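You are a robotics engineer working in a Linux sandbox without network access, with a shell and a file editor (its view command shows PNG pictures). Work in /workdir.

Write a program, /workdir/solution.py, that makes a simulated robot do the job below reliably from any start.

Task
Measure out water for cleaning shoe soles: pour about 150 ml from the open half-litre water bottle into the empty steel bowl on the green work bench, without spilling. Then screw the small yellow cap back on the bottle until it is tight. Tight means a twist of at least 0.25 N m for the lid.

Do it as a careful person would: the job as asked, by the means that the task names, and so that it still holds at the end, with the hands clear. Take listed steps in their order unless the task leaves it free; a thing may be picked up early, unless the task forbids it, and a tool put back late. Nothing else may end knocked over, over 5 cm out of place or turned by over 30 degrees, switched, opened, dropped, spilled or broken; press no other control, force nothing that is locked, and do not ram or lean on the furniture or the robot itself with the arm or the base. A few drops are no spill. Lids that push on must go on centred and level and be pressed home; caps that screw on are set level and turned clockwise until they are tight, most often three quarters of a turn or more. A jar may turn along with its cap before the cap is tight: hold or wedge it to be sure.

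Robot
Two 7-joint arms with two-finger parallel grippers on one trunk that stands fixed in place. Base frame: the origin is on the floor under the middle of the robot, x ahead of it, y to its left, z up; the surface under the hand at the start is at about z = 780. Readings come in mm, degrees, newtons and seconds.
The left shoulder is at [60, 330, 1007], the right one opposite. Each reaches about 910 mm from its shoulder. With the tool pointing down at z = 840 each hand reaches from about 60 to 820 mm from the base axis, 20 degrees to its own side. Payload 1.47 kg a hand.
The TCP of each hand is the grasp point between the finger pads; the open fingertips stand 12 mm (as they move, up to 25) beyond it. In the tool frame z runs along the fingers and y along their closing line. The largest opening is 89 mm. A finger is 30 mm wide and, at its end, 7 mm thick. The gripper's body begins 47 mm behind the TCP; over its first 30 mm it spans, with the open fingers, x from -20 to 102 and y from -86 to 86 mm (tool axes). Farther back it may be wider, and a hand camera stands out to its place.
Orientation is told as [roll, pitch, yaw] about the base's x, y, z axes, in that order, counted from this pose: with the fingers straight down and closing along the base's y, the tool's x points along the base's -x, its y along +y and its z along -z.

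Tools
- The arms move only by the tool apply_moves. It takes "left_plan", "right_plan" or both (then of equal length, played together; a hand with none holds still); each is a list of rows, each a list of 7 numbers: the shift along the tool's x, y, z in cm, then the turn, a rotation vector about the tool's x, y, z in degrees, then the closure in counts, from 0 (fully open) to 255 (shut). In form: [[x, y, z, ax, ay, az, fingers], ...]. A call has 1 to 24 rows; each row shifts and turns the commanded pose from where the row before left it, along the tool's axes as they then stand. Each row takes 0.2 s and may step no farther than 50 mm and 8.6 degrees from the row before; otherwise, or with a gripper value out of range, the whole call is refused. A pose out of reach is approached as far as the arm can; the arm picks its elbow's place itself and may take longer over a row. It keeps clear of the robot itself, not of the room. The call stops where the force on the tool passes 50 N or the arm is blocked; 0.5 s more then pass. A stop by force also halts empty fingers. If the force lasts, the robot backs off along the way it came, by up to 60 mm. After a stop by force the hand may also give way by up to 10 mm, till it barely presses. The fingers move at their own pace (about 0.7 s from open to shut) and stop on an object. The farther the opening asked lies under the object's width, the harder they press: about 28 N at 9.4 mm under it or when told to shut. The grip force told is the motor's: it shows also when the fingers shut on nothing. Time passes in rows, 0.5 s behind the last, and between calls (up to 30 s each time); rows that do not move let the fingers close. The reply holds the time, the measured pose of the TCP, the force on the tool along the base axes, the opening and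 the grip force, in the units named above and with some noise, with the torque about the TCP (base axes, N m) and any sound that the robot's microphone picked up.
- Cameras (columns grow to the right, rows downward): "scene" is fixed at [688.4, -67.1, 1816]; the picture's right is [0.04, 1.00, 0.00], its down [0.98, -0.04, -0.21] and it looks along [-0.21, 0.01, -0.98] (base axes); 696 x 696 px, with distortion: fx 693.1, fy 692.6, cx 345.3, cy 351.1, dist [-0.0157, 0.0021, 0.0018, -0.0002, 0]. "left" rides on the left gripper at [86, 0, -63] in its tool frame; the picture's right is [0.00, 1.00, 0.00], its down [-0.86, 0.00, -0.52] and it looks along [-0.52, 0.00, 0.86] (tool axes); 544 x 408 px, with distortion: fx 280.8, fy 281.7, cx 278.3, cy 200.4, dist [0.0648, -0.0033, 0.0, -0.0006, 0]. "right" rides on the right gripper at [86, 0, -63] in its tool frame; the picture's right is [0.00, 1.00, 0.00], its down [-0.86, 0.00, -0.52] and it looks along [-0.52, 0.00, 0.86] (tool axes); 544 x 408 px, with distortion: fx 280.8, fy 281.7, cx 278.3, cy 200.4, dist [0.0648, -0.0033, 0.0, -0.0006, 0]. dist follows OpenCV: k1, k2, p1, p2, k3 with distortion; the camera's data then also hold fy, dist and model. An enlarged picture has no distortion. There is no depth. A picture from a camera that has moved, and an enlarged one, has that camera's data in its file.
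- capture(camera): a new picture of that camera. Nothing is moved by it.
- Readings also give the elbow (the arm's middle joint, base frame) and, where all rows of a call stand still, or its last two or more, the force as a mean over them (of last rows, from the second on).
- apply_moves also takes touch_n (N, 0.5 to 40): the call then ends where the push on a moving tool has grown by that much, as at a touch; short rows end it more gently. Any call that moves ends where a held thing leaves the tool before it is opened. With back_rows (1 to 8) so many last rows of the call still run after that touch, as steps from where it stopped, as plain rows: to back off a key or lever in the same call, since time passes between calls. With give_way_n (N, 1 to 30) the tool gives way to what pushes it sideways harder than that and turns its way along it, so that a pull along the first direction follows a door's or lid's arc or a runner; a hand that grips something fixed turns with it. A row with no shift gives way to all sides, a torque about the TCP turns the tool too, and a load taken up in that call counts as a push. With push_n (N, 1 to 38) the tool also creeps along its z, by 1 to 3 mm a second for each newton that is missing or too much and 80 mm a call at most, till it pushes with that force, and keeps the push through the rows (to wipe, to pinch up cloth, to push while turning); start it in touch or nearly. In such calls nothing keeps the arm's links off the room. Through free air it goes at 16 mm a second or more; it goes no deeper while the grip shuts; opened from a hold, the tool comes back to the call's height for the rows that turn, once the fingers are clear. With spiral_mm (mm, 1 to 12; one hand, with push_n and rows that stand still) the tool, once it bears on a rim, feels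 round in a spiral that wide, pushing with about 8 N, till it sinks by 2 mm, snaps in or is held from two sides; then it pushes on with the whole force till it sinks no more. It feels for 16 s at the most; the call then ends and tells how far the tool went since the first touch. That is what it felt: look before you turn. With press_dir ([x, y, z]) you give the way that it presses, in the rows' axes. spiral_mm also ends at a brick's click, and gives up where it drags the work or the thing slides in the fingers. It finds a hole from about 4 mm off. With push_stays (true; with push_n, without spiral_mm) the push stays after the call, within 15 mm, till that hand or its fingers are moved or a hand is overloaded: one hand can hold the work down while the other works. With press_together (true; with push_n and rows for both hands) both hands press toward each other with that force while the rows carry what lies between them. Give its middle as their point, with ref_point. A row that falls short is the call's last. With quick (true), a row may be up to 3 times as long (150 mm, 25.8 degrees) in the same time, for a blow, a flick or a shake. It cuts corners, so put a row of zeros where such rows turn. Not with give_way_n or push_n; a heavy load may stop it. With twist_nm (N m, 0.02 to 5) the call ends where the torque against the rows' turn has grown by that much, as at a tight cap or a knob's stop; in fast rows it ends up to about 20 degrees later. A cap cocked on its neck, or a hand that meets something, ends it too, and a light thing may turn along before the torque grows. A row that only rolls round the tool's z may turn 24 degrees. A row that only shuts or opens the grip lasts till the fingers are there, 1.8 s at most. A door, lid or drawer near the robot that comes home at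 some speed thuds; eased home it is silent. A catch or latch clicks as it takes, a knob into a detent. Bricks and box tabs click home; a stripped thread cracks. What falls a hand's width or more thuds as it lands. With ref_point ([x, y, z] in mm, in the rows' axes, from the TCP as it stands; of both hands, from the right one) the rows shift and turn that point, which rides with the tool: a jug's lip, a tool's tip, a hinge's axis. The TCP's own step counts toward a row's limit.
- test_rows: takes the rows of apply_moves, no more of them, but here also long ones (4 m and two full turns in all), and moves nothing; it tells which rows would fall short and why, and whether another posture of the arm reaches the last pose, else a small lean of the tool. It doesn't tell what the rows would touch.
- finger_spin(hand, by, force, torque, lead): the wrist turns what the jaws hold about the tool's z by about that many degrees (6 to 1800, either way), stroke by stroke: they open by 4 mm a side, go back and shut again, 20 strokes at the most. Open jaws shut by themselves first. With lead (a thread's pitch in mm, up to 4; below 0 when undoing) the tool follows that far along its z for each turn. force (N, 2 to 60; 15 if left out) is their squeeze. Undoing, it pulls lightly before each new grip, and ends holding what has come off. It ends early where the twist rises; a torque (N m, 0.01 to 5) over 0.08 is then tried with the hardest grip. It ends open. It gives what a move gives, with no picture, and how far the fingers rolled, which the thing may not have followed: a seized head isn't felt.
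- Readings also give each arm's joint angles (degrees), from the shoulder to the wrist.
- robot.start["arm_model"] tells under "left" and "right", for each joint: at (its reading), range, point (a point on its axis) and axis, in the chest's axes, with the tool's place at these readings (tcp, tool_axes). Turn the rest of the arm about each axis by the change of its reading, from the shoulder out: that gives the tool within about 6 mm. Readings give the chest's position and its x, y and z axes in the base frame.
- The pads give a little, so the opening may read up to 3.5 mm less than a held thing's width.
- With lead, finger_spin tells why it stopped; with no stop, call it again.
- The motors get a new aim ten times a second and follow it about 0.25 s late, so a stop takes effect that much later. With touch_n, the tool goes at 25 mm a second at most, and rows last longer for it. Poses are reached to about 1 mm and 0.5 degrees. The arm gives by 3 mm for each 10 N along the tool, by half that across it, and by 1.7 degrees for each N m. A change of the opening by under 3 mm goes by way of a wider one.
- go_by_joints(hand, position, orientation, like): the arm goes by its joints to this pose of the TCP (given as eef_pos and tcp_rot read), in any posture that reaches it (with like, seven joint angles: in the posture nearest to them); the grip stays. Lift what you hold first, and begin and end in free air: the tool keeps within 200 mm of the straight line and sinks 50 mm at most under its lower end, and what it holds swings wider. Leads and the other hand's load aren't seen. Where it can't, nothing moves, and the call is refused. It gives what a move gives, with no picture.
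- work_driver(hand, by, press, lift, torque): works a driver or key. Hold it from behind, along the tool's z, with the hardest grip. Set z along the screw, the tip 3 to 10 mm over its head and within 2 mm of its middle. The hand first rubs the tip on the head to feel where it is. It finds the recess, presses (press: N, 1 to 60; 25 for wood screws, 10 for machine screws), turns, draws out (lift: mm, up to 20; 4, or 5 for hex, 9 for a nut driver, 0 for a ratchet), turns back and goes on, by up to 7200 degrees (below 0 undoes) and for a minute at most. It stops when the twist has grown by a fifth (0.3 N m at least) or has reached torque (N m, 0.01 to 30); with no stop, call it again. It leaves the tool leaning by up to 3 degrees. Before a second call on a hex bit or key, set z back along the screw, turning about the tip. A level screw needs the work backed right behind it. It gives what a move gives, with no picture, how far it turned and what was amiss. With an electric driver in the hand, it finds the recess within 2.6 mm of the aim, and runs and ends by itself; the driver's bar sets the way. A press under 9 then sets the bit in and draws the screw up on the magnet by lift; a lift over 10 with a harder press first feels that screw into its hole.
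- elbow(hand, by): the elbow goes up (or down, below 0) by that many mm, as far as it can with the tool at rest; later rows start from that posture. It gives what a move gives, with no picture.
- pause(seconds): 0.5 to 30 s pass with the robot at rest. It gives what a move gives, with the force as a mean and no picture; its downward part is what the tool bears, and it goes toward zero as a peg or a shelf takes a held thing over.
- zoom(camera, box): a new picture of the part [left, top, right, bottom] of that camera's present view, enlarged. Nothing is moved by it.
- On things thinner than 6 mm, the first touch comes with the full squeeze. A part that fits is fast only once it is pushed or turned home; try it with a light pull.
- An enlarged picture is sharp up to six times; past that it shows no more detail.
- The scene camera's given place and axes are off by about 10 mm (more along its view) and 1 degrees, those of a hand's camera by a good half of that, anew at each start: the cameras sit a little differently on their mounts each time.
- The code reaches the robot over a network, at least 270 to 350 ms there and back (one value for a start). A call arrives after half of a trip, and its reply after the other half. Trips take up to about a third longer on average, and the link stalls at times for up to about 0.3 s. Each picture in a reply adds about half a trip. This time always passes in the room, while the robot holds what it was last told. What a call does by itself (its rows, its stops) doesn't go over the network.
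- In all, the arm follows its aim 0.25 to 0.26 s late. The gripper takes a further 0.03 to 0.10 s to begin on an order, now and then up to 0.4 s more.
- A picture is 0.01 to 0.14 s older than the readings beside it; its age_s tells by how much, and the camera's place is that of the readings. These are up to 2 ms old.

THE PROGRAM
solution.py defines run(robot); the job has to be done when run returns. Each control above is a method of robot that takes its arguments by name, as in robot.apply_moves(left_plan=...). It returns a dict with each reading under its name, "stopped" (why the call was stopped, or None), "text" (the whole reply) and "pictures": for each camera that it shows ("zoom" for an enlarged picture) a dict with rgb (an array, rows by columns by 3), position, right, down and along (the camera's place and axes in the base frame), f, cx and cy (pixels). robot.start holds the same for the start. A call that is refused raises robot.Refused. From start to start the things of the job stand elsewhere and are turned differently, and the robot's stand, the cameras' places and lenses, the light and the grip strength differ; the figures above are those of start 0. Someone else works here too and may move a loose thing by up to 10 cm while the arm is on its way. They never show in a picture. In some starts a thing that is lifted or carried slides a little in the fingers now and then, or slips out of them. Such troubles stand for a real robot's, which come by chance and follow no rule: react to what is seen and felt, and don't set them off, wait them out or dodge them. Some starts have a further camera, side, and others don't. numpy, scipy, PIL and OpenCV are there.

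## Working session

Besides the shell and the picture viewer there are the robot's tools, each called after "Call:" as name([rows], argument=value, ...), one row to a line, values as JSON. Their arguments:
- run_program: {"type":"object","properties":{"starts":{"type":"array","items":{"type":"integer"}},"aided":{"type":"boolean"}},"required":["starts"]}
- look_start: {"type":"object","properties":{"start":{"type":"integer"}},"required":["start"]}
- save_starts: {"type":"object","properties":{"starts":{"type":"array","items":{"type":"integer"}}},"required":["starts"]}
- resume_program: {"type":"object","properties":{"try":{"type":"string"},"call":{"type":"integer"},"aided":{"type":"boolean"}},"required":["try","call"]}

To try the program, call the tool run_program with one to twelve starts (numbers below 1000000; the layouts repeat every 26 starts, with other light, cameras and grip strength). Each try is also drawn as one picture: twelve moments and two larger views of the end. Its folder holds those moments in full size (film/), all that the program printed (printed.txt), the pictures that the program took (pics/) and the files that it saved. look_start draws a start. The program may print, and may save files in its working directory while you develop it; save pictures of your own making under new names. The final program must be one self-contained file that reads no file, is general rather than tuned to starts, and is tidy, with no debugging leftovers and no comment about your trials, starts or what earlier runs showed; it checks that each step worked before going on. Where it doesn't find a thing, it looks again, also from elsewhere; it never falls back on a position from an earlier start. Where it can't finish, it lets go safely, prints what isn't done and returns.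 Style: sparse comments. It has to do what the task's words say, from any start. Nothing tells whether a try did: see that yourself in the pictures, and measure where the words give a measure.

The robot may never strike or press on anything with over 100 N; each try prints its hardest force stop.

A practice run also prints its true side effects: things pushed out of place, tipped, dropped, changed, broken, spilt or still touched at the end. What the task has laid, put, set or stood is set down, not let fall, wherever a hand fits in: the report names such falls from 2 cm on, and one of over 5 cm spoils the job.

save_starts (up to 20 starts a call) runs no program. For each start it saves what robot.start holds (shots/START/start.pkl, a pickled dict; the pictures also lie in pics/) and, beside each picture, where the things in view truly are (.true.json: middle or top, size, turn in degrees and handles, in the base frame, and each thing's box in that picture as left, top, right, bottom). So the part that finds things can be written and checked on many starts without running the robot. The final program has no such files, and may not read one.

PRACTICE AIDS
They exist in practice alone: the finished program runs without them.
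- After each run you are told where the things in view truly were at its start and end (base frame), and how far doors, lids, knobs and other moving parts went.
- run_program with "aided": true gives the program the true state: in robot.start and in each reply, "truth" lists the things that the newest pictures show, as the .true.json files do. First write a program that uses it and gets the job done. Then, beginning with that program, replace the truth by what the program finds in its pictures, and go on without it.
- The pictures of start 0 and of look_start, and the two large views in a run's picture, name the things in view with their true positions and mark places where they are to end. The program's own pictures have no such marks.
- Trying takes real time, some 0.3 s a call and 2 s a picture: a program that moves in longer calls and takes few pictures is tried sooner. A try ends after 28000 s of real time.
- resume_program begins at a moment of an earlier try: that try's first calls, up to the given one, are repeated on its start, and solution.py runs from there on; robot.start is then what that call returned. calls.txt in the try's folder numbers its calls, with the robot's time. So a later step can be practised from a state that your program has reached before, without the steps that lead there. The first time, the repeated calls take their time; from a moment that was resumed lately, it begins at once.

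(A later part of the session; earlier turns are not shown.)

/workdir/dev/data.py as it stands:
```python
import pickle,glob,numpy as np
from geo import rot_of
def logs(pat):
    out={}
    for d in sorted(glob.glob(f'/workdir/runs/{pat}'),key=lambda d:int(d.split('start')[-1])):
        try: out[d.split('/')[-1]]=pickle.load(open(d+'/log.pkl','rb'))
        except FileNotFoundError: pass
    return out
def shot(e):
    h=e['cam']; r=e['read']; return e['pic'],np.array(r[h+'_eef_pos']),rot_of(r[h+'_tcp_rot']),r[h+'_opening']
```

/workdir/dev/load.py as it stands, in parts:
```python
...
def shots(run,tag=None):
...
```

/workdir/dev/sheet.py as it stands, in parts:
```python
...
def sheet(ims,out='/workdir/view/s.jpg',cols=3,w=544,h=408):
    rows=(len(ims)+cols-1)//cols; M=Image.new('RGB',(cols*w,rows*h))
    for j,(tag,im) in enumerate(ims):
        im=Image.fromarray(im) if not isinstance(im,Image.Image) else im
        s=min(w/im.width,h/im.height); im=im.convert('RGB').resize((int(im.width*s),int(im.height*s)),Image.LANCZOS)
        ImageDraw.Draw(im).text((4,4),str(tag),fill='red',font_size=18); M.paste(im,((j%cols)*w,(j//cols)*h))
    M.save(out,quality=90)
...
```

```bash
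cd /workdir; sed -n 1,520p dev/act.py
```

```text
FINGERS_DOWN = np.diag([-1.0, 1.0, -1.0])
SHOULDER = {"left": np.array([60.0, 330.0]), "right": np.array([60.0, -330.0])}
OPEN, AJAR, ROUND_CAP, SHUT = 0, 95, 125, 255

GRASP_H, GRASP_PITCH = 97.0, 25.0
POUR_H, SLID = 110.0, 25.0
WANTED_ML, N_PER_ML = 150.0, 0.00981
FLOW_WEIGHT, FLOW_TILT, ML_PER_DEGREE = 4.14, 78.3, 20.5  # a bottle of this weight begins to pour at this tilt
CAPPING_REACH = (400.0, 645.0)
FINGER_REACH = 24.5
TIGHT_NM, TWIST_NM = 0.3, 0.4


class Trouble(Exception):
    """A step can't be finished."""


class Slipped(Trouble):
    """A held thing has left the fingers."""


def yawed(angle):
    return turn([0, 0, angle])


def aim(heading, pitch, roll=0.0):
    """Tool axes with the fingers pitched below this heading; the camera is underneath, or on top at roll 180."""
    return yawed(heading) @ turn([0, pitch - 90, 0]) @ FINGERS_DOWN @ yawed(roll)


def turn_of(axes):
    return Rotation.from_matrix(axes).as_rotvec(degrees=True)


def angle_of(axes):
    return norm(turn_of(axes))


def between(a, b, t):
    return a[0] + t * (b[0] - a[0]), a[1] @ turn(t * turn_of(a[1].T @ b[1]))


class Hand:
    """One arm. A pose is (place, axes), of the TCP or, while a thing is held, of that thing."""

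    def __init__(self, robot, name):
        self.robot, self.name, self.shoulder = robot, name, SHOULDER[name]
        self.mount, self.closure = Mount(), OPEN
        self.sight = robot.start["pictures"][name]
        self.hold(None)
        self.read(robot.start)
        self.ordered = self.measured

    def read(self, reply):
        axes = Rotation.from_euler("xyz", reply[self.name + "_tcp_rot"], degrees=True).as_matrix() @ FINGERS_DOWN
        self.measured = np.array(reply[self.name + "_eef_pos"], float), axes
        self.opening, self.elbow = reply[self.name + "_opening"], np.array(reply[self.name + "_elbow"], float)
        self.wrist_roll = reply[self.name + "_joint angles"][6]
        self.reply = reply  # dbg

    def hold(self, width, pose=None):
        """Notes that a thing of this width is held at this pose, or with None that nothing is."""
        self.width, self.load = width, (np.zeros(3), np.eye(3))
        if width:
            place, axes = self.measured
            self.load = (pose[0] - place) @ axes, axes.T @ pose[1]

    def pose(self, tool=None):
        place, axes = tool or self.measured
        return place + axes @ self.load[0], axes @ self.load[1]

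    def tool_for(self, pose):
        axes = pose[1] @ self.load[1].T
        return pose[0] - axes @ self.load[0], axes

    def plan(self, tools):
        rows, (place, axes) = [], self.ordered
        for to_place, to_axes in tools:
            row = [*(to_place - place) @ axes / 10, *turn_of(axes.T @ to_axes)]
            rows.append([*map(float, row), self.closure])
            place, axes = to_place, to_axes
        return {self.name + "_plan": rows}

    def reaches(self, *poses):
        reply = self.robot.test_rows(**self.plan([self.tool_for(pose) for pose in poses]))
        return not any("fall short" in key for key in reply)

    def settle(self, reply, tool):
        """Takes in the reply to a move toward this tool pose; tells whether the hand got there."""
        self.read(reply)
        there = norm(tool[0] - self.measured[0]) < 6 and angle_of(tool[1].T @ self.measured[1]) < 3
        exact = there and not reply["stopped"] and not any("out of reach" in key for key in reply)
        self.ordered = between(tool, self.measured, 0.3 if exact else 1)
        if not exact and 'force on the tool changed' not in str(reply['stopped']): note("off", self.name, self.measured[0] - tool[0], extra(reply))  # dbg
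        if self.width and abs(self.opening - self.width) > 6:
            self.hold(None)
            raise Slipped(f"the {self.name} hand lost its hold")
        return there and not reply["stopped"]

    def try_go(self, place, axes=None, mm=40.0, degrees=7.5):
        """Moves in a straight line, easing in and out, at no more than these steps a row."""
        start = self.pose(self.ordered)
        end = np.array(place, float), start[1] if axes is None else axes
        rows = max(1.5 * norm(end[0] - start[0]) / mm, 1.5 * angle_of(start[1].T @ end[1]) / degrees, 1)
        calls = int(np.ceil(rows / 24))
        t = np.linspace(0, 1, int(np.ceil(rows / calls)) + 1)[1:]
        for call in range(calls):
            tools = [self.tool_for(between(start, end, (call + s) / calls)) for s in t * t * (3 - 2 * t)]
            if not self.settle(self.robot.apply_moves(**self.plan(tools)), tools[-1]):
                return False
        return True

    def go(self, place, axes=None, **pace):
        if not self.try_go(place, axes, **pace) and not self.try_go(place, axes, **pace):
            raise Trouble(f"the {self.name} arm can't get where it should")

    def lower(self, mm, force):
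        """Goes down slowly by up to that much; tells whether it ended at a touch."""
        place, axes = self.ordered
        tools = [(place - depth * UP, axes) for depth in np.linspace(0, mm, min(int(mm / 0.7), 24) + 1)[1:]]
        reply = self.robot.apply_moves(**self.plan(tools), touch_n=force)
        self.settle(reply, tools[-1])
        return bool(reply["stopped"])

    def feel_in(self, force, radius):
        """Feels round in a spiral, pressing down, till the held thing sinks."""
        reply = self.robot.apply_moves(**self.plan([self.ordered] * 2), push_n=force, spiral_mm=radius,
                                       press_dir=(-UP @ self.ordered[1]).tolist())
        self.settle(reply, self.ordered)
        self.ordered = self.measured

    def spin(self, by, **options):
        """Turns a cap along its thread; gives how far the fingers rolled and the twist that stopped them."""
        reply = self.robot.finger_spin(hand=self.name, by=by, lead=float(np.copysign(SCREWED, by)), **options)
        self.settle(reply, self.ordered)
        self.ordered = self.measured
        why = reply["stopped"] or ""
        slipping = re.search(r"at about ([\d.]+) N m", why)
        twist = options.get("torque", 0) if "torque asked for" in why else float(slipping[1]) if slipping else 0
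        return reply.get("fingers rolled", 0), twist

    def by_joints(self, place, axes, like):
        angles = Rotation.from_matrix(axes @ FINGERS_DOWN).as_euler("xyz", degrees=True)
        reply = self.robot.go_by_joints(hand=self.name, position=list(place), orientation=angles.tolist(), like=like)
        if not self.settle(reply, (np.array(place, float), axes)):
            raise Trouble(f"the {self.name} arm can't get where it should")

    def grip(self, closure):
        self.hold(None)
        self.closure = closure
        self.settle(self.robot.apply_moves(**self.plan([self.ordered])), self.ordered)

    def weigh(self, seconds):
        reply = self.robot.pause(seconds=seconds)
        self.settle(reply, self.ordered)
        return -reply[self.name + "_mean force"][2]

    def look(self):
        return keep(self, self.robot.capture(camera=self.name)["pictures"][self.name])  # dbg
        return View(self.robot.capture(camera=self.name)["pictures"][self.name], self.mount, self.opening)

    def look_at_fingertips(self):
        whole = View(self.sight, self.mount, self.opening)
        u, v = whole.project(whole.tcp + 30 * whole.tool[:, 2])
        reply = self.robot.zoom(camera=self.name, box=[int(u) - 108, int(v) - 81, int(u) + 108, int(v) + 81])
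        return keep(self, reply["pictures"]["zoom"])  # dbg
        return View(reply["pictures"]["zoom"], self.mount, self.opening)

    def hide_in(self, view):
        """Leaves this arm out of the other hand's view."""
        place, axes = self.measured
        tip, palm, camera, flange, wrist = place + np.array([
            [0, 0, 25], [0, 0, -100], LENS_AT + [20, 0, 0], [0, 0, -290], circle(-76, self.wrist_roll) - 247 * UP]) @ axes.T
        for a, b, radius in ((tip, palm, 45), (palm, flange, 50), (palm, camera, 28), (flange, wrist, 55),
                             (wrist, self.elbow, 70)):
            view.hide_bar(a, b, radius)

    def see_load(self, view, model, edges, foot_below, reach, size):
        """Measures anew how the held thing sits in the fingers; tells whether the view showed it."""
        view.clear[:] = 1
        self.measured = view.tcp, view.tool
        place, axes = self.pose()
        shifts = patch(view.tool[:, 0], view.tool[:, 2], reach, reach / 14)
        shifts = np.concatenate([shifts + side * view.tool[:, 1] for side in (-0.7, 0, 0.7)])
        foot, axis, share = fit_model(view, model, edges, place - foot_below * axes[:, 2], axes[:, 2], shifts,
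                                      np.arange(-24, 25, 3), (3, 3, 3, 3), size)
        if share > 0.5:
            self.hold(self.width, (foot + foot_below * axis, turn(np.degrees(np.cross(axes[:, 2], axis))) @ axes))
        return share > 0.5


class Job:
    def __init__(self, robot):
        self.robot = robot
        self.left, self.right = Hand(robot, "left"), Hand(robot, "right")
        self.bench = Bench()
        self.bottle = self.bowl = self.cap = None
        self.watching = False
        self.full_weight, self.poured = None, 0.0
        self.to_do = ["pouring 150 ml into the bowl", "screwing the cap on"]

    # Looking

    def survey(self):
        views = []
        for hand in (self.left, self.right):
            pictures, places = [self.robot.start["pictures"][hand.name]], [hand.measured[0]]
            if hand.opening < 85:
                hand.grip(OPEN)
                pictures, places = [], []
            side = np.sign(hand.shoulder[1])
            for outward, pitch in ((0, 66), (55, 52), (0, 80)):
                hand.go([400, side * (200 + outward), 1150], aim(side * outward, pitch))
                pictures.append(hand.look().picture)
                places.append(hand.measured[0])
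                hand.mount, share = calibrate(pictures, places, hand.opening)
                if share > 0.8:
                    break
            note("mount", hand.mount.shift, hand.mount.offset, share)  # dbg
            views += [View(picture, hand.mount, hand.opening) for picture in pictures]
        self.bottle, self.bowl, self.cap = find_bottle(views), find_bowl(views), find_cap(views)
        note("survey", err(self.bottle, "water bottle"), err(self.bowl, "steel water bowl"), err(self.cap, "lid"))  # dbg
        if self.bottle is None:
            self.bottle = self.search(find_bottle, "bottle")
        if self.bowl is None:
            self.bowl = self.search(find_bowl, "bowl")
        if self.cap is None:
            self.cap = self.search(find_cap, "cap")
        self.map_bench(views + [self.watch(self.bowl)])

    def map_bench(self, views):
        for view in views:
            for place, radius, height in ((self.bottle, BOTTLE_R, BOTTLE_H), (self.bowl, BOWL_R, BOWL_H),
                                          (self.cap, CAP_R, CAP_H)):
                view.hide_bar(at_height(place, 0), at_height(place, height), radius + 12)
        self.bench.update(views)
        draw_map(self, views[-1])  # dbg

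    def watch(self, target, station=(570, -240, 1300)):
        """The right camera's view of a place from high up, without what the left arm and its load cover."""
        hand = self.right
        if not self.watching:
            hand.by_joints([540, -280, 1300], aim(45, 25, 180), [-13, -23, 0, 112, 60, 63, -74])
            self.watching = True
        way = target - np.array(station[:2])
        heading = np.clip(azimuth(way), -20, 95)
        pitch = np.clip(np.degrees(np.arctan2(600, way @ circle(1, heading)[:2])) - 26, 15, 75)
        pose = np.array(station, float), aim(heading, pitch, 180)
        if norm(pose[0] - hand.measured[0]) > 5 or angle_of(pose[1].T @ hand.measured[1]) > 5:
            hand.try_go(*hand.pose(pose))
        view = hand.look()
        self.left.hide_in(view)
        if self.left.width:
            place, axes = self.left.pose()
            view.hide_bar(place - GRASP_H * axes[:, 2], place + (BOTTLE_H - GRASP_H - 20) * axes[:, 2], BOTTLE_R + 4)
        return view

    def search(self, find, name, near=None):
        """Looks for a thing where it was last seen, then from elsewhere and all over the bench."""
        looks = [] if near is None else [(near, (570, -240, 1300)), (near, (470, -380, 1260))]
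        looks += [(np.array(target), (520, -260, 1300)) for target in ((700, 150), (750, -250), (400, 100), (450, -250))]
        for target, station in looks:
            place = find([self.watch(target, station)])
            if place is not None:
                return place
        raise Trouble(f"the {name} is nowhere to be seen")

    # Room on the bench

    def heights(self, radius):
        """Plan of the tallest thing within a radius of each cell, the bottle left out."""
        return np.maximum.reduce([CLUTTER_H * grown(self.bench.clutter, radius),
                                  BOWL_H * (norm(GRID - self.bowl) < BOWL_R + radius),
                                  CAP_H * (norm(GRID - self.cap) < CAP_R + radius) * (self.right.width is None)])

    def lift_needed(self, places, headings):
        """How far the held bottle must be off the bench at these places for it and the camera to pass."""
        camera = np.asarray(places)[..., :2] - circle(93, headings)[..., :2]
        return np.maximum(look_up(self.heights(BOTTLE_R + 12), places), look_up(self.heights(38), camera) - 24)

    @staticmethod
    def heading_at(hand, place):
        return azimuth(place - hand.shoulder) + 10 * np.sign(hand.shoulder[1])

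    def free_spot(self, hand, cost):
        """The cheapest place to stand the bottle that is free and well on the bench."""
        free = (self.lift_needed(GRID, self.heading_at(hand, GRID)) <= 0) & (self.bench.margin > 60)
        for shoulder in (hand.shoulder, self.left.shoulder):
            free &= abs(norm(GRID - shoulder) - 660) < 190
        cost = cost + 0.2 * norm(GRID - self.bottle) + 100 * ramp(self.bench.margin, 100, 60)
        cost += 60 * (self.heights(BOTTLE_R + 45) > 0) + 1e4 * ~free
        cell = np.unravel_index(cost.argmin(), cost.shape)
        if cost[cell] >= 1e4:
            raise Trouble("there is no free place for the bottle")
        return GRID[cell].copy()

    # The bottle

    def grasp_heading(self, hand):
        """A heading from which the hand can take the bottle by its side, or None."""
        middle, blocked = at_height(self.bottle, GRASP_H), self.heights(38)
        back = np.arange(0, 121, 15.0)

        def cost(heading):
            camera = self.bottle - (93 + 0.9 * back[:, None]) * circle(1, heading)[:2]
            return 10 * max(0, (look_up(blocked, camera) - 24 - 0.42 * back).max()) + abs(heading - headings[0])

        headings = self.heading_at(hand, self.bottle) + np.array([0, -10, 10, -20, 20, -35, 35, -50, 50])
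        for heading in sorted(headings, key=cost):
            axes = aim(heading, GRASP_PITCH)
            if hand.reaches((middle - 200 * axes[:, 2], axes), (middle + 4 * axes[:, 2], axes)):
                return heading

    def close_in(self, hand, heading, distances):
        """Goes in on the standing bottle, looking at each distance, and grips it; False if it isn't there."""
        axes = aim(heading, GRASP_PITCH)
        for back in distances:
            hand.go(at_height(self.bottle, GRASP_H) - back * axes[:, 2], axes, mm=min(40, 10 + back / 4))
            view = hand.look()
            view.clear[:] = 1
            seen = locate([view], bottle_curves, any_edges, self.bottle, 12 + back / 8, 0.55)
            note("close_in", back, err(seen, "water bottle"))  # dbg
            if seen is None:
                return False
            shift, self.bottle = norm(seen - self.bottle), seen
        if shift > 1.5:
            hand.go(at_height(self.bottle, GRASP_H) - 2 * axes[:, 2], axes, mm=5)
        hand.grip(SHUT)
        if abs(hand.opening - 61) > 5:
            hand.grip(OPEN)
            return False
        hand.hold(hand.opening, (at_height(self.bottle, GRASP_H) + circle(2, heading), yawed(heading)))
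        return True

    def back_out(self, hand, mm=200):
        hand.grip(OPEN)
        place, axes = hand.measured
        if place[2] < BENCH + 175:
            hand.go(place - min(mm, (BENCH + 182 - place[2]) / 0.42) * axes[:, 2], mm=25)

    def take_bottle(self, hand):
        for _ in range(5):
            heading = self.grasp_heading(hand)
            if heading is None and hand is self.left:
                self.fetch_bottle()
                continue
            if heading is None:
                raise Trouble("the bottle is out of reach")
            if self.close_in(hand, heading, (200, 110, 55, 2)):
                return
            self.back_out(hand)
            self.draw_back(hand)
            self.bottle = self.search(find_bottle, "bottle", self.bottle)
            if hand is self.right:
                self.face_bottle()
        raise Trouble("the bottle can't be gripped")

    def draw_back(self, hand):
        place = hand.measured[0]
        hand.go([*place[:2], max(place[2], 1080)])
        if hand is self.left:
            hand.go([400, 250, 1150], aim(0, 66))

    def face_bottle(self):
        self.right.by_joints([600, -330, 1120], aim(-15, 30), [0, -10, 0, 125, -85, 10, -90])
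        self.watching = False

    def fetch_bottle(self):
        """The right hand brings the bottle within the left one's reach."""
        if self.right.width:
            self.put_cap_down()
        self.face_bottle()
        try:
            self.take_bottle(self.right)
            self.stand_bottle(self.right, self.free_spot(self.right, 200 * ramp(norm(GRID - self.left.shoulder), 780, 850)))
        except Slipped as slip:
            print(slip)
        self.back_out(self.right)
        self.draw_back(self.right)
        self.bottle = self.search(find_bottle, "bottle", self.bottle)

    def see_bottle(self, hand):
        """Measures how the bottle sits in the hand; gives how far, in mm, its mouth is from its right place."""
        seen = hand.see_load(hand.look(), gripped_bottle_curves, label_edges, GRASP_H, 21, 0.55)
        mouth = hand.load[0] + (BOTTLE_H - GRASP_H) * (hand.load[1][:, 2] - aim(0, GRASP_PITCH)[2])
        note("see_bottle", seen, hand.load[0], mouth, err3(hand.pose()[0] + 9.5 * hand.pose()[1][:, 2], "water bottle"), np.degrees(np.arccos(min(1, hand.pose()[1][2, 2]))), (truth("water bottle") or [0])[-1])  # dbg
        return max(norm(mouth), norm(hand.load[0])) if seen else np.inf

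    def carry(self, hand, place, heading):
        """Lifts the bottle just clear of what is on the way and takes it, upright, to a place."""
        start, axes = hand.pose()
        headings = np.linspace(azimuth(axes[:, 0]), heading, 40)
        height = GRASP_H + 13 + self.lift_needed(np.linspace(start[:2], place, 40), headings).max()
        note("carry", start, place, height - GRASP_H)  # dbg
        for regrips in range(3):
            hand.go(at_height(hand.pose()[0], height), yawed(headings[0]), mm=8)
            if self.see_bottle(hand) < 10 or start[2] > BENCH + GRASP_H + 5 or regrips == 2:
                break
            self.set_down(hand)
            self.grip_anew(hand)
        legs = int(norm(place - start[:2]) / 220) + 1
        for t in np.linspace(0, 1, legs + 1)[1:]:
            self.bottle = start[:2] + t * (place - start[:2])
            hand.go(at_height(self.bottle, height), yawed(headings[0] + t * (heading - headings[0])), mm=22, degrees=4)
            off = self.see_bottle(hand)
        return off

    @staticmethod
    def off_bench(hand):
        return hand.pose()[0][2] > BENCH + GRASP_H + 5

    def set_down(self, hand):
        place, axes = hand.pose()
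        hand.go(at_height(place, GRASP_H + 9), yawed(azimuth(axes[:, 0])), mm=8, degrees=3)
        if not (hand.lower(15, 2.5) or hand.lower(16, 2.5)):
            print("the bench wasn't felt under the bottle")
        self.bottle = hand.pose()[0][:2]
        note("set_down", hand.pose()[0][2] - BENCH - GRASP_H, err(self.bottle, "water bottle"))  # dbg

    def stand_bottle(self, hand, place):
        self.carry(hand, place, self.heading_at(hand, place))
        self.set_down(hand)

    def grip_anew(self, hand):
        """Lets the set-down bottle stand by itself and takes it again, square in the fingers."""
        heading = azimuth(hand.pose()[1][:, 0])
        hand.grip(OPEN)
        if not self.close_in(hand, heading, (4,)):
            raise Slipped("the bottle isn't between the fingers")

    def retake_bottle(self):
        self.back_out(self.left)
        self.draw_back(self.left)
        self.bottle = self.search(find_bottle, "bottle", self.bottle)
        self.take_bottle(self.left)

    # Pouring

    def pouring_stance(self):
        """Where to hold the bottle beside the bowl: place, height, the way to tip it and the hand's heading."""
        way = azimuth(self.bowl - self.left.shoulder)
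        stances = []
        for tip in way + np.array([120, 110, 100, 90, 80, 65, 50]):
            for across in (90, 78, 65, 50):
                for short in (25, 5, 45):
                    along = np.sqrt(140 ** 2 - short ** 2)
                    place = self.bowl - along * circle(1, tip)[:2] - short * circle(1, tip - 90)[:2]
                    stances.append((place, tip, tip - across, abs(tip - min(way + 105, 95)) + 2 * (90 - across) + abs(short - 25)))
        places, tips, headings, costs = (np.array(column) for column in zip(*stances))
        lifts = np.maximum(self.lift_needed(places, headings), self.lift_needed(places - circle(50, tips)[:, :2], headings))
        costs += 3 * lifts + 100 * ramp(look_up(self.bench.margin, places), 50, 20)
        for i in np.argsort(costs):
            middle = at_height(places[i], POUR_H + lifts[i])
            if self.left.reaches(*[(middle, self.tipped(tips[i], headings[i], tilt)) for tilt in (0, 30, 60, 90)]):
                note("stance", middle, tips[i], headings[i], costs[i], costs.min())  # dbg
                return middle, tips[i], headings[i]
        raise Trouble("the bowl is out of reach")

    @staticmethod
    def tipped(tip, heading, tilt):
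        return turn(tilt * circle(1, tip + 90)) @ yawed(heading)

    def bowl_stays(self):
        view = self.watch(self.bowl)
        seen = locate([view], bowl_curves, pale_edges, self.bowl, 24, 0.6)
        note("bowl", err(seen, "steel water bowl"))  # dbg
        if seen is not None and norm(seen - self.bowl) < 24:
            return True
        seen = find_bowl([view], self.bowl)
        if seen is not None:
            self.bowl = seen
        return False

    def pour_from(self, middle, tip, heading):
        """Tips the bottle step by step, weighing what has left it; False if the bowl or the bottle has shifted."""
        hand = self.left
        done, surplus = False, (self.full_weight - FLOW_WEIGHT) / N_PER_ML
        hand.go(middle, self.tipped(tip, heading, FLOW_TILT + (self.poured - surplus) / ML_PER_DEGREE - 8), degrees=5)
        for _ in range(8):
            if self.see_bottle(hand) > SLID or not self.bowl_stays():
                break
            missing = WANTED_ML - self.poured
            share = 1.0 if missing < 25 else 0.65
            tilt = FLOW_TILT + (self.poured + share * missing - surplus) / ML_PER_DEGREE
            hand.go(middle, self.tipped(tip, heading, min(tilt, 95)), degrees=0.9)
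            hand.weigh(4)
            weighed = (self.full_weight - hand.weigh(10)) / N_PER_ML
            by_tilt = ML_PER_DEGREE * (np.degrees(np.arccos(hand.pose()[1][2, 2])) - FLOW_TILT)
            surplus += 0.7 * (weighed - by_tilt - surplus)
            self.poured = max(self.poured, by_tilt + surplus)
            note("pour", tilt, by_tilt, weighed, self.poured)  # dbg
            done = self.poured > WANTED_ML - 7
            if done:
                break
        self.set_upright(hand)
        return done

    @staticmethod
    def set_upright(hand):
        middle, axes = hand.pose()
        hinge = np.cross(UP, axes[:, 2])
        tilt = np.degrees(np.arccos(np.clip(axes[2, 2], -1, 1)))
        if tilt > 15:
            hand.go(middle, turn(-15 * hinge / norm(hinge)) @ axes, degrees=2.5)
            hand.go(middle, turn(-tilt * hinge / norm(hinge)) @ axes, degrees=6)

    def pour(self):
        hand = self.left
        for _ in range(10):
            try:
                middle, tip, heading = self.pouring_stance()
                off = self.carry(hand, middle[:2], heading)
                hand.go(middle, mm=8)
                if not self.bowl_stays():
                    self.carry(hand, self.free_spot(hand, 300 * ramp(norm(GRID - self.bowl), 280, 150)), heading)
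                    self.bowl = self.search(find_bowl, "bowl", self.bowl)
                    continue
                if off > SLID:
```

```bash
cd /workdir; sed -n 520,770p dev/act.py; cat dev/dbg.py dev/build.sh dev/ed.py dev/load.py dev/sum.py dev/sheet.py
```

```text
                if off > SLID:
                    self.stand_bottle(hand, self.free_spot(hand, 0))
                    self.grip_anew(self.left)
                    continue
                if self.full_weight is None:
                    self.full_weight = hand.weigh(20)
                    note("full", self.full_weight)  # dbg
                    if self.full_weight < 2.5:
                        raise Trouble("the bottle holds too little water")
                if self.poured > WANTED_ML - 7 or self.pour_from(middle, tip, heading):
                    self.poured = (self.full_weight - hand.weigh(15)) / N_PER_ML
                    if self.poured > WANTED_ML - 18:
                        print(f"Poured {self.poured:.0f} ml by weight.")
                        return
            except Slipped as slip:
                print(slip)
                self.retake_bottle()
        raise Trouble("the water can't be measured out")

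    # The cap

    def point_down(self):
        self.right.by_joints([500, -400, 1130], aim(-9, 90, 180), [-9, -5, 0, 96, 0, 89, 0])
        self.watching = False

    def crowded(self, bottle):
        """Whether the left hand, holding the bottle there, is in the right one's way to the cap."""
        left = circle(1, self.heading_at(self.left, bottle))[..., :2]
        right = circle(1, azimuth(self.cap - self.right.shoulder))[:2]
        return np.min([norm(bottle - a * left - self.cap + b * right) for a in range(0, 301, 75) for b in (0, 100)], 0) < 215

    def above(self, place, height):
        """The place at this height, drawn in as far as the right arm needs to point down there."""
        way = place[:2] - self.right.shoulder
        return at_height(self.right.shoulder + way * min(1, 600 / norm(way)), height)

    def cap_grasp(self, foot, heading, lean):
        """The tool pose that takes a level cap with the fingertips just above its lower edge."""
        axes = aim(heading, 90 - lean, 180)
        pad = np.array([-min(lean / 3, 7), 0, FINGER_REACH])
        place = foot - axes @ pad
        place[2] = foot[2] + 2.5 + FINGER_REACH * np.cos(np.radians(lean)) + 15 * np.sin(np.radians(lean))
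        return place, axes

    def take_cap(self):
        hand, blocked = self.right, self.heights(22)
        self.point_down()
        for _ in range(3):
            way = azimuth(self.cap - hand.shoulder)
            ways = [(way + yaw, lean, abs(yaw) / 5 + lean) for yaw in (0, -40, 40, -80, 80) for lean in range(0, 37, 6)]
            for heading, lean, _ in sorted(ways, key=lambda w: w[2] + 100 * (
                    look_up(blocked, self.cap + circle(34, w[0] + np.array([-90, 90]))[:, :2]).max() > CAP_H)):
                place, axes = self.cap_grasp(at_height(self.cap, 0), heading, lean)
                if hand.reaches((place - 110 * axes[:, 2], axes), (place + circle(8, way), axes)):
                    break
            else:
                raise Trouble("the cap is out of reach")
            hand.closure, first = AJAR, self.cap
            if hand.measured[0][2] > BENCH + BOTTLE_H:
                hand.go(self.above(self.cap, BOTTLE_H + 100), axes)
            for back in (110, 35, 0):
                place, axes = self.cap_grasp(at_height(self.cap, 0), heading, lean)
                hand.go(place - back * axes[:, 2], axes, mm=min(40, 8 + back / 3))
                seen = find_cap([hand.look()], self.cap)
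                note("cap", back, lean, err(seen, "lid"))  # dbg
                if seen is None:
                    break
                shift, self.cap = norm(seen - self.cap), seen
                if norm(seen - first) > 25:
                    break
            else:
                if shift > 1.2:
                    hand.go(*self.cap_grasp(at_height(self.cap, 0), heading, lean), mm=5)
                hand.grip(SHUT)
                if abs(hand.opening - 31) < 3:
                    hand.hold(hand.opening, (at_height(self.cap, 0), yawed(heading)))
                    hand.go(at_height(self.cap, 15), mm=8)
                    return True
                hand.grip(AJAR)
            hand.go(hand.measured[0] - (110 - back) * axes[:, 2])
            if seen is None or self.crowded(self.bottle):
                break
        self.raise_right()
        return False

    def raise_right(self):
        place = self.right.pose()[0]
        if place[2] < BENCH + BOTTLE_H + 60:
            self.right.go(self.above(place, BOTTLE_H + 70) if place[2] < BENCH + 150 else at_height(place, BOTTLE_H + 70), mm=25)

    def put_cap_down(self):
        hand = self.right
        self.point_down()
        taken = (self.heights(50) > 0) | (self.bench.margin < 50) | (norm(GRID - self.bottle) < 160)
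        cost = norm(GRID - self.cap) + 1e4 * taken + 1e3 * (norm(GRID - hand.shoulder) > CAPPING_REACH[1])
        self.cap = GRID[np.unravel_index(cost.argmin(), cost.shape)].copy()
        hand.go(self.above(self.cap, BOTTLE_H + 70), yawed(azimuth(self.cap - hand.shoulder)), mm=25)
        hand.go(at_height(self.cap, 14), mm=25)
        hand.lower(20, 3.0)
        hand.grip(AJAR)
        self.raise_right()

    def see_cap(self):
        """Measures how the cap sits in the fingers, and gives the enlarged view."""
        view = self.right.look_at_fingertips()
        seen = self.right.see_load(view, cap_curves, yellow_edges, 0, 9, 0.15)
        note("see_cap", seen, self.right.load[0], 57.3 * self.right.load[1][:2, 2], err3(self.right.pose()[0] + 6.5 * UP, "lid"))  # dbg
        return view

    def seat_cap(self):
        """Sets the held cap level on the neck; tells whether it went down over the lip."""
        hand, neck = self.right, self.bottle
        heading = azimuth(neck - hand.shoulder)
        for height, aside in ((24, 10), (6, 0)):
            hand.go(at_height(neck - circle(aside, heading)[:2], BOTTLE_H + height), yawed(heading), mm=25)
            seen = locate([self.see_cap()], collar_curves, yellow_edges, neck, 6 + aside / 2, 0.5)
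            note("neck", err(seen, "water bottle"), self.bottle - neck)  # dbg
            neck = neck if seen is None else seen
        neck = neck + (SEAT_ERROR.pop(0) if SEAT_ERROR else 0)  # dbg
        hand.go(at_height(neck, BOTTLE_H + 3), yawed(heading), mm=4, degrees=2)
        touched = hand.lower(15, 3.0)
        note("seat", touched, self.cap_depth(), truth("lid"))  # dbg
        if touched and self.cap_depth() < SEATED - 2:
            hand.feel_in(6, 4)
            note("spiral", self.cap_depth(), truth("lid"), truth("water bottle"), extra(hand.reply))  # dbg
        return touched and abs(self.cap_depth() - SEATED) < 2.5

    def cap_depth(self):
        return BENCH + BOTTLE_H - self.right.pose()[0][2]

    def cap_gap(self, neck):
        """How far the cap on the neck is seen to be from its screwed-down place, or None."""
        view = self.right.look_at_fingertips()
        view.clear[:] = 1
        collar, top = (locate([view], model, yellow_edges, neck, 6, 0.5) for model in (collar_rim_curves, cap_top_curves))
        note("gap", None if collar is None or top is None else norm(top - collar), truth("lid"))  # dbg
        return None if collar is None or top is None else norm(top - collar)

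    def tighten(self):
        """Screws the seated cap down; tells whether it held the twist twice running and is seen to be down."""
        hand = self.right
        neck = hand.pose()[0][:2]
        heading = azimuth(neck - hand.shoulder)
        hand.grip(ROUND_CAP)
        rolled, held = 0.0, 0
        for _ in range(4):
            foot = at_height(neck, BOTTLE_H - SEATED - min(rolled / 120, SCREWED))
            hand.go(*self.cap_grasp(foot, heading, 0), mm=5)
            turned, twist = hand.spin(450 if held == 0 else 60, torque=TWIST_NM)
            note("spin", turned, twist, truth("lid"), truth("water bottle"))  # dbg
            rolled += turned
            held = 0 if twist < TIGHT_NM else 1 if twist == TWIST_NM and turned > 25 else held + 1
            if held == 2 or rolled > 700:
                break
        gap = self.cap_gap(neck)
        return held == 2 and (rolled > 180 if gap is None else gap < 1.9)

    def undo_cap(self):
        hand = self.right
        hand.spin(-720)
        if abs(hand.opening - 2 * CAP_R) > 5:
            raise Trouble("the cap is stuck askew")
        place, axes = hand.measured
        hand.closure = SHUT
        hand.hold(hand.opening, (place - (FINGER_REACH + 2.5) * UP, yawed(azimuth(axes[:, 0]))))

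    def cap_bottle(self):
        near, far = CAPPING_REACH
        reach = norm(GRID - self.right.shoulder)
        awkward = (reach < near) | (reach > far)
        strain = 40 * ramp(reach, far - 60, far)
        for _ in range(8):
            try:
                if not self.left.width:
                    self.retake_bottle()
                if not self.right.width:
                    self.cap = self.search(find_cap, "cap", self.cap)
                    if self.off_bench(self.left) or self.crowded(self.bottle):
                        self.stand_bottle(self.left, self.free_spot(self.left, strain + 400 * awkward + 1e4 * self.crowded(GRID)))
                        self.grip_anew(self.left)
                    if not self.take_cap():
                        continue
                    self.raise_right()
                if look_up(awkward, self.bottle) or self.watching:
                    self.point_down()
                if look_up(awkward, self.bottle):
                    self.stand_bottle(self.left, self.free_spot(self.left, strain + 1e4 * awkward))
                    self.grip_anew(self.left)
                if self.seat_cap():
                    if self.tighten():
                        print("The cap is screwed down tight.")
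                        return
                    self.undo_cap()
            except Slipped as slip:
                print(slip)
            self.raise_right()
        raise Trouble("the cap won't go on")

    # The whole job

    def let_go_of_bottle(self, hand):
        if hand.width and self.off_bench(hand):
            self.set_upright(hand)
            try:
                self.stand_bottle(hand, self.free_spot(hand, 0))
            except Trouble:
                self.set_down(hand)
        self.back_out(hand)

    def clear_right(self):
        if (self.right.width or 0) > 3 * CAP_R:
            self.let_go_of_bottle(self.right)
        self.raise_right()
        self.point_down()

    def clear_left(self):
        self.let_go_of_bottle(self.left)
        if self.right.width:
            self.draw_back(self.left)
            self.put_cap_down()

    def let_go(self):
        for step in (self.clear_right, self.clear_left):
            try:
                step()
            except (Trouble, self.robot.Refused) as trouble:
                print(f"While letting go: {trouble}.")

    def run(self):
        self.survey()
        self.take_bottle(self.left)
        if SKIP_POUR: self.carry(self.left, *(lambda s: (s[0][:2], s[2]))(self.pouring_stance())); self.bowl_stays()  # dbg
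        if not SKIP_POUR:  # dbg
          self.pour()
        self.to_do.pop(0)
        self.cap_bottle()
        self.to_do.pop(0)


def run(robot):
    job = Job(robot)
    try:
        job.run()
    except (Trouble, robot.Refused) as trouble:
        print(f"Not done: {' and '.join(job.to_do)}, because {trouble}.")
    finally:
        job.let_go()


# ---- debugging harness (not in the final build)
import pickle, traceback
np.set_printoptions(precision=1, suppress=True, linewidth=200)
TRUTH, SHOTS, CLOCK = {}, [], [0]
def note(*a):
    a = [round(float(x), 2) if isinstance(x, (float, np.floating)) else x for x in a]
    with open("dbg.txt", "a") as f: print(f"{CLOCK[0]:.0f}", *a, DBG if DBG else "", file=f)
    DBG.clear()
def truth(name):
    t = TRUTH.get(name); return t and (t["centre"], t.get("foot_top_z"), t["yaw"], t["tilt"])
def err(xy, name):
    if xy is None or name not in TRUTH: return xy
    return xy[:2] - TRUTH[name]["centre"][:2]
def err3(p, name): return p - TRUTH[name]["centre"] if name in TRUTH else p
def extra(r): return {k[:40]: (v[:110] if isinstance(v, str) else v) for k, v in r.items() if not any(k.endswith(x) for x in ('eef_pos','tcp_rot','wrist_force','wrist_torque','opening','finger_force','angles','elbow','position','axes','truth','text','pictures','time_s','tilt')) and v is not None and 'allow' not in k and 'mean' not in k and not k.startswith('stopped ')}
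def keep(hand, picture):
    import inspect
    tag = inspect.stack()[2].function
    e = dict(tag=tag, cam=hand.name, pic=picture, truth=dict(TRUTH), mount=vars(hand.mount).copy(), opening=hand.opening, load=hand.load, width=hand.width, t=CLOCK[0], q=hand.reply[hand.name + "_joint angles"])
    with open("shots.pkl", "ab") as f: pickle.dump(e, f)
    return View(picture, hand.mount, hand.opening)
SEAT_ERROR = []
def EXPERIMENT(job, foot): pass
def draw_map(job, view):
    im = np.nan_to_num(sample(view.rgb, view.project(at_height(GRID, 0)))).clip(0, 255); B = job.bench
    im[B.clutter] = im[B.clutter] * .4 + [150, 0, 0]; im[(B.margin > 0) & (B.margin < 5)] = [0, 255, 255]
    for p, rr in ((job.bottle, 32), (job.bowl, 86), (job.cap, 16)): im[abs(norm(GRID - p) - rr) < 2.5] = [0, 0, 255]
    cv2.imwrite(f"map_{CLOCK[0]:03.0f}.png", im.astype(np.uint8)[::-1, ::-1, ::-1])
class Spy:
    def __init__(s, r): s.r = r; s.start = r.start; s.Refused = r.Refused; s.see(r.start)
    def see(s, r):
        for t in r.get("truth", []): TRUTH[t["name"]] = t
        CLOCK[0] = r.get("time_s", CLOCK[0]); return r
    def __getattr__(s, n):
        def call(**k):
            r = s.see(getattr(s.r, n)(**k))
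            with open("trace.txt", "a") as f:
                if "left_eef_pos" in r:
                    print(f"{CLOCK[0]:.0f}", n[:5], "".join(a[0] for a in k if a.endswith("plan")), *[x for h in ("left", "right") for x in (h[0].upper(), np.round(r[h + "_eef_pos"]).astype(int), np.array(r[h + "_wrist_force"]), r[h + "_opening"])],
                          {a: b for a, b in r.items() if "sound" in a or "heard" in a or "micro" in a} or "", file=f)
                elif r.get("truth"): print(f"{CLOCK[0]:.0f}", "    ", [(t["name"][-6:], t["centre"], t["tilt"]) for t in r["truth"] if t["name"] in ("water bottle", "lid")], file=f)
            return r
        return call
_run = run
def run(robot):
    try: _run(Spy(robot))
    except Exception:
        note(traceback.format_exc()); print(traceback.format_exc()[-400:])
#!/bin/bash
# build.sh final | build.sh dbg [python lines...]
cd /workdir
if [ "$1" = final ]; then
  cat dev/see.py dev/act.py | grep -v '# dbg$' | sed 's/^          self.pour()/        self.pour()/' | python3 -c "import sys,re; print(re.sub(r'\n{4,}','\n\n\n',sys.stdin.read()).rstrip())" > solution.py
else
  shift; cat dev/see.py dev/act.py dev/dbg.py > solution.py; echo "SKIP_POUR = False" >> solution.py
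  for l in "$@"; do echo "$l" >> solution.py; done
fi
python3 -m pyflakes solution.py 2>/dev/null || python3 -m py_compile solution.py
import re
def sub(path, old, new):
    s=open(path).read(); assert s.count(old)==1,(s.count(old),old); open(path,'w').write(s.replace(old,new))
def block(path, start, end, new):
    s=open(path).read(); assert s.count(start)==1,(s.count(start),start); i=s.index(start); j=s.index(end,i+1) if end else len(s); open(path,'w').write(s[:i]+new+s[j:])
SEE,ACT,DBG='/workdir/dev/see.py','/workdir/dev/act.py','/workdir/dev/dbg.py'
import sys,os,pickle; sys.path.insert(0,'/workdir/dev')
from data import *; from layouts import LAY
import see; from see import *
np.set_printoptions(precision=2,suppress=True,linewidth=200)
def load8(fresh=False):
    L=logs('008_*'); out={}
    f='/tmp/mounts8.pkl'; M=pickle.load(open(f,'rb')) if os.path.exists(f) and not fresh else {}
    for k,l in L.items():
        n=int(k.split('start')[1]); V={}
        for cam in('left','right'):
            es=[e for e in l if e['cam']==cam]
            if (n,cam) not in M:
                c=[e for e in es if e['tag'] in('start','s1')]
                M[n,cam]=calibrate([e['pic'] for e in c],[shot(e)[1] for e in c],88.7)
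            for e in es: V[e['tag'],cam]=View(e['pic'],M[n,cam][0],88.7)
        out[n]=V
    pickle.dump(M,open(f,'wb'))
    return out,M
import glob
def shots(run,tag=None):
    out=[]
    for d in sorted(glob.glob(f'/workdir/runs/{run}')):
        if not os.path.exists(d+'/shots.pkl'): continue
        with open(d+'/shots.pkl','rb') as f:
            while True:
                try: e=pickle.load(f)
                except EOFError: break
                if tag and e['tag'] not in tag.split(): continue
                m=Mount(); m.__dict__.update(e['mount']); e['v']=View(e['pic'],m,e['opening']); e['run']=d.split('/')[-1]; out.append(e)
    return out
def draw(v,parts=None,S=1,pad=None,col=(255,0,0)):
    im=v.rgb.clip(0,255).astype(np.uint8); lo=np.zeros(2,int)
    uv=curves(v.project,parts)[0] if parts else np.zeros((0,2))
    if pad: lo=np.maximum(uv.min(0)-pad,0).astype(int); hi=(uv.max(0)+pad).astype(int); im=im[lo[1]:hi[1],lo[0]:hi[0]]
    im=cv2.resize(im,None,fx=S,fy=S,interpolation=cv2.INTER_CUBIC)
    for u in uv: cv2.circle(im,tuple(((u-lo+.5)*S).astype(int)),2,col,-1)
    return im
def tc(e,name): return np.array(e['truth'][name]['centre'],float)
import sys,glob,re,os
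import numpy as np
for d in sorted(glob.glob('/workdir/runs/'+sys.argv[1]),key=lambda d:(d.split('/')[-1][:3],int(d.split('start')[1]))):
    L=open(d+'/dbg.txt').read().splitlines(); out=[]; n=int(d.split('start')[1])
    for l in L:
        w=l.split()
        if len(w)<2: continue
        k=w[1]; nums=[float(x) for x in re.findall(r'-?\d+\.?\d*',l[len(w[0])+len(k)+1:])]
        if k=='mount' and nums[-1]<.8: out.append(f'cal{nums[-1]}')
        elif k=='carry': out.append(f'c{nums[5]:.0f}')
        elif k=='stance': out.append(f'st(h{nums[2]-780:.0f},x{nums[3]-nums[4]:.0f})')
        elif k=='see_bottle':
            if w[2]=='False': out.append('unseen')
            elif np.linalg.norm(nums[3:6])>12: out.append(f'slid{np.linalg.norm(nums[3:6]):.0f}@{w[0]}')
        elif k in('close_in','cap','bowl','neck','survey') and 'None' in l: out.append(f'{k}None@{w[0]}')
        elif k=='see_cap' and w[2]=='False': out.append('capunseen')
        elif k=='set_down' and abs(nums[0])>3: out.append(f'down{nums[0]}')
        elif k in('seat','spiral'): out.append(f'{k}{nums[0]:.1f}')
        elif k=='spin': out.append(f'spin{nums[0]:.0f}/{nums[1]}')
        elif k=='gap': out.append('gap'+w[2])
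        elif k=='pour': out.append(f'p{nums[3]:.0f}')
        elif k=='full': out.append(f'full{nums[0]}')
        elif k=='off' and not re.search('twist at the wrist|it sank',l): out.append(f'OFF{w[2][0]}@{w[0]}')
        elif k.startswith('Traceback'): out.append('CRASH')
    for l in open(d+'/trace.txt'):
        m=re.findall(r'\[([^\]]*)\]',l)
        if ' L ' in l:
            f=[np.array(m[i].split(),float) for i in(1,3)]
            if max(np.linalg.norm(x[:2]) for x in f)>3.5 or max(abs(x[2]) for x in f)>9: out.append(f'F@{l.split()[0]}')
            if '{' in l: out.append(l[l.index('{'):].strip()[:60]+'@'+l.split()[0])
    print(n,f'L{n%26}',*out)
import sys,pickle,glob
from PIL import Image, ImageDraw
def sheet(ims,out='/workdir/view/s.jpg',cols=3,w=544,h=408):
    rows=(len(ims)+cols-1)//cols; M=Image.new('RGB',(cols*w,rows*h))
    for j,(tag,im) in enumerate(ims):
        im=Image.fromarray(im) if not isinstance(im,Image.Image) else im
        s=min(w/im.width,h/im.height); im=im.convert('RGB').resize((int(im.width*s),int(im.height*s)),Image.LANCZOS)
        ImageDraw.Draw(im).text((4,4),str(tag),fill='red',font_size=18); M.paste(im,((j%cols)*w,(j//cols)*h))
    M.save(out,quality=90)
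if __name__=='__main__':
    d=glob.glob(f'/workdir/runs/{sys.argv[1]}*')[0]; L=pickle.load(open(d+'/log.pkl','rb'))
    idx=[int(a) for a in sys.argv[2:]] or range(len(L))
    sheet([(f"{i} {L[i]['cam']} {L[i]['tag']}",L[i]['pic']['rgb']) for i in idx])
```

```bash
cd /workdir; ls runs | tail -50 | tr '\n' ' '; echo; grep -h "see_bottle\|close_in\|carry\|set_down" runs/016_start52/dbg.txt | cut -c1-200; cat > /tmp/a.py <<'E'
import sys; sys.path.insert(0,'/workdir/dev')
from load import *; from sheet import sheet
S=[e for e in shots('016_start52','see_bottle close_in')]
sheet([(f"{e['tag']} {e['t']:.0f} op{e['opening']:.0f} tilt{e['truth']['water bottle']['tilt']}",e['v'].rgb.clip(0,255).astype(np.uint8)) for e in S[3:9]],cols=3)
E
python3 /tmp/a.py
```

```text
003_start0 004_start8 005_start8 006_start8 007_start8 008_start0 008_start1 008_start17 008_start18 008_start2 008_start20 008_start21 008_start23 008_start4 008_start5 008_start6 008_start7 009_start8 010_start0 010_start18 010_start8 011_start41 011_start42 011_start43 011_start44 011_start45 011_start46 012_start47 012_start48 012_start49 013_start50 013_start51 013_start52 014_start52 015_start52 016_start52 016_start53 016_start54 016_start55 016_start56 016_start57 016_start58 016_start59 016_start60 016_start61 016_start62 016_start63 
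33 close_in 200 [-1.6  0.9] [0.65]
35 close_in 110 [-1.5  0.7] [0.79]
37 close_in 55 [-0.6  0.4] [0.85]
40 close_in 2 [-0.7  0.5] [0.81]
42 carry [ 716.1 -131.3  877. ] [340.2  40.3] 13.0 
52 see_bottle True [-5.6  0.2 -0.4] [-7.4  0.6  3.6] [-0.3  0.6 23.8] 1.66 0 [0.53]
56 see_bottle True [ 3.9  0.1 17.1] [ 34.1   0.4 -22.4] [-0.9  0.2 -0.3] 27.49 31 [0.69]
61 see_bottle True [ 1.5  0.  18.8] [ 33.9   0.4 -22.5] [-0.3 -0.2 -0.5] 0.87 5 [0.59]
64 carry [341.9  42.9 890. ] [490.  24.] 13.0 [1.0]
66 see_bottle True [ 1.6 -0.1 18.5] [ 34.6   0.2 -23.3] [-0.2 -0.4 -0.7] 0.0 4 [0.57]
74 see_bottle True [ 3.1 -0.1 16.4] [ 38.8   0.3 -27.6] [-2.9  1.4  0.5] 1.31 3 [0.67]
80 set_down 1.52 [-3.1  0.9] 
83 close_in 4 [-0.8  0.9] [0.77]
```

View /workdir/view/s.jpg

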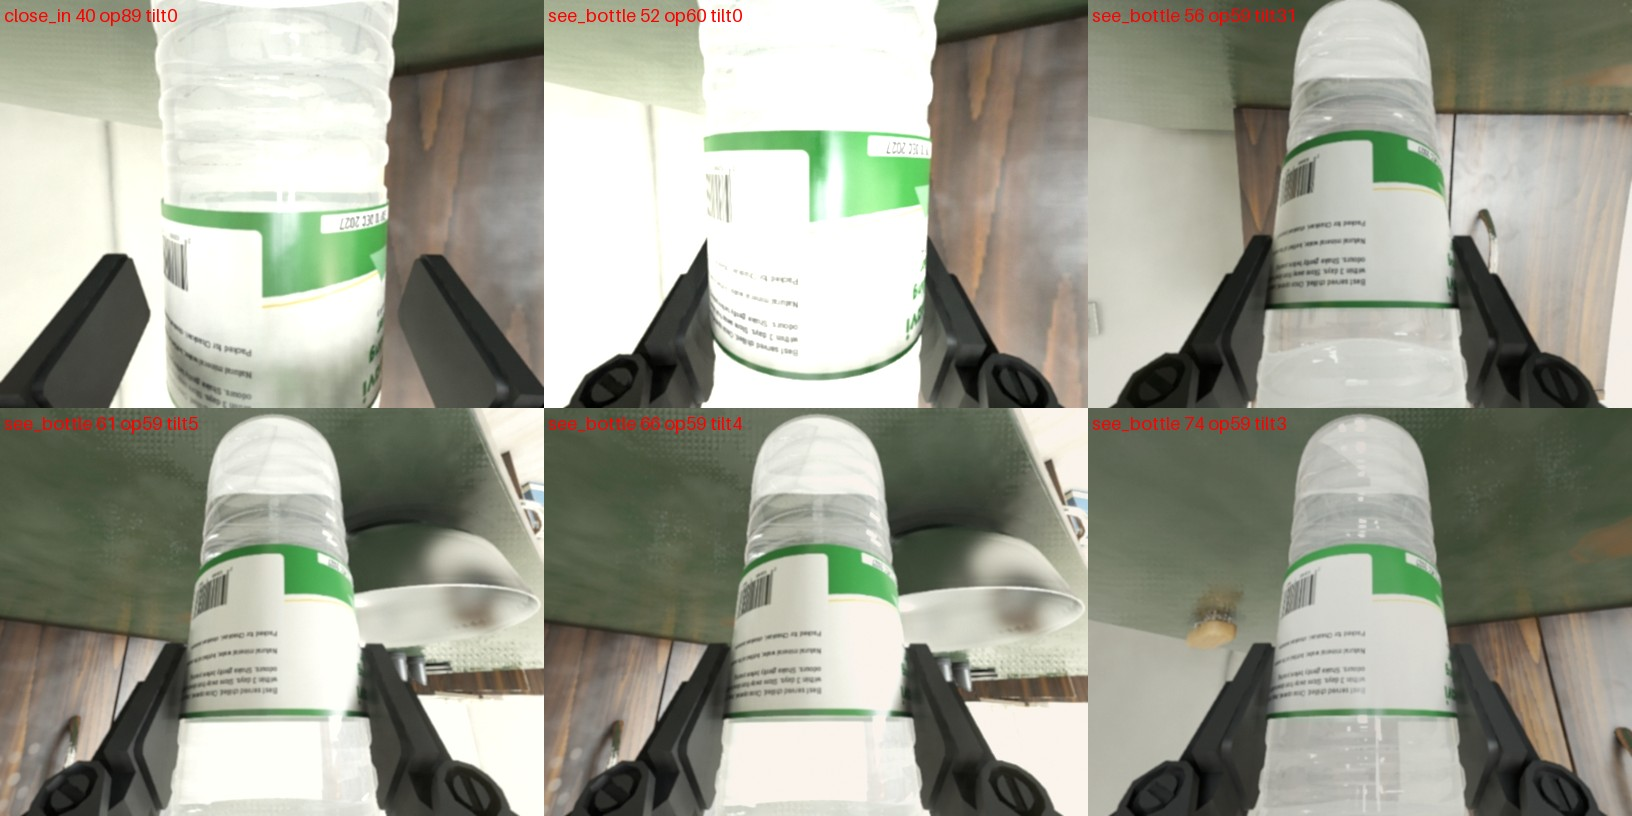

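```bash
cd /workdir; cat dev/t_held.py; cat > /tmp/a.py <<'E'
import sys; sys.path.insert(0,'/workdir/dev')
from load import *
S=shots('01[0-6]_*','see_bottle close_in')
print(len(S))
import collections
print(collections.Counter((e['run'][:3],e['tag'],e['opening']<70) for e in S))
e=[e for e in S if e['tag']=='see_bottle'][-1]; print(e['truth']['water bottle'])
E
python3 /tmp/a.py; nproc
```

```text
import sys; sys.path.insert(0,'/workdir/dev')
from load import *
import time
np.set_printoptions(precision=1)
for e in shots(sys.argv[1],sys.argv[2]):
    v=e['v']; v.clear[:]=1; t0=time.time()
    if e['tag']=='see_bottle':
        t=e['truth']['water bottle']; ax=v.tool@np.array([-np.cos(np.radians(25)),0,-np.sin(np.radians(25))]); 
        foot,axis,s=fit_model(v,gripped_bottle_curves,label_edges,v.tcp-97*ax,ax,np.concatenate([patch(v.tool[:,0],v.tool[:,2],21,1.5)+d*v.tool[:,1] for d in(-.7,0,.7)]),np.arange(-24,25,3),(3,3,3,3),.55)
        c=foot+106.5*axis
    else:
        t=e['truth']['lid']
        foot,axis,s=fit_model(v,cap_curves,yellow_edges,v.tcp+27*v.tool[:,2],UP,patch(v.tool[:,0],v.tool[:,2],9,9/14),np.arange(-24,25,2),(5,5,5,5),.15); c=foot+6.7*axis
    print(e['run'][4:],'err',(c-t['centre'])@v.tool,'in hand',(c-v.tcp)@v.tool,'ang',round(np.degrees(np.arctan2(axis@v.tool[:,0],-axis@v.tool[:,2])),1),'tilt',round(np.degrees(np.arccos(min(1,axis[2]))),1),t['tilt'],round(s,2))
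414
Counter({('016', 'see_bottle', True): 87, ('016', 'close_in', False): 73, ('012', 'see_bottle', True): 70, ('011', 'see_bottle', True): 48, ('011', 'close_in', False): 41, ('010', 'see_bottle', True): 21, ('010', 'close_in', False): 19, ('012', 'close_in', False): 16, ('013', 'close_in', False): 15, ('013', 'see_bottle', True): 15, ('015', 'close_in', False): 5, ('015', 'see_bottle', True): 4})
{'name': 'water bottle', 'centre': [697.0, -213.0, 900.0], 'size': [64.0, 64.0, 213.0], 'yaw': -129.0, 'tilt': 0, 'foot_top_z': [794.0, 1007.0]}
2
```

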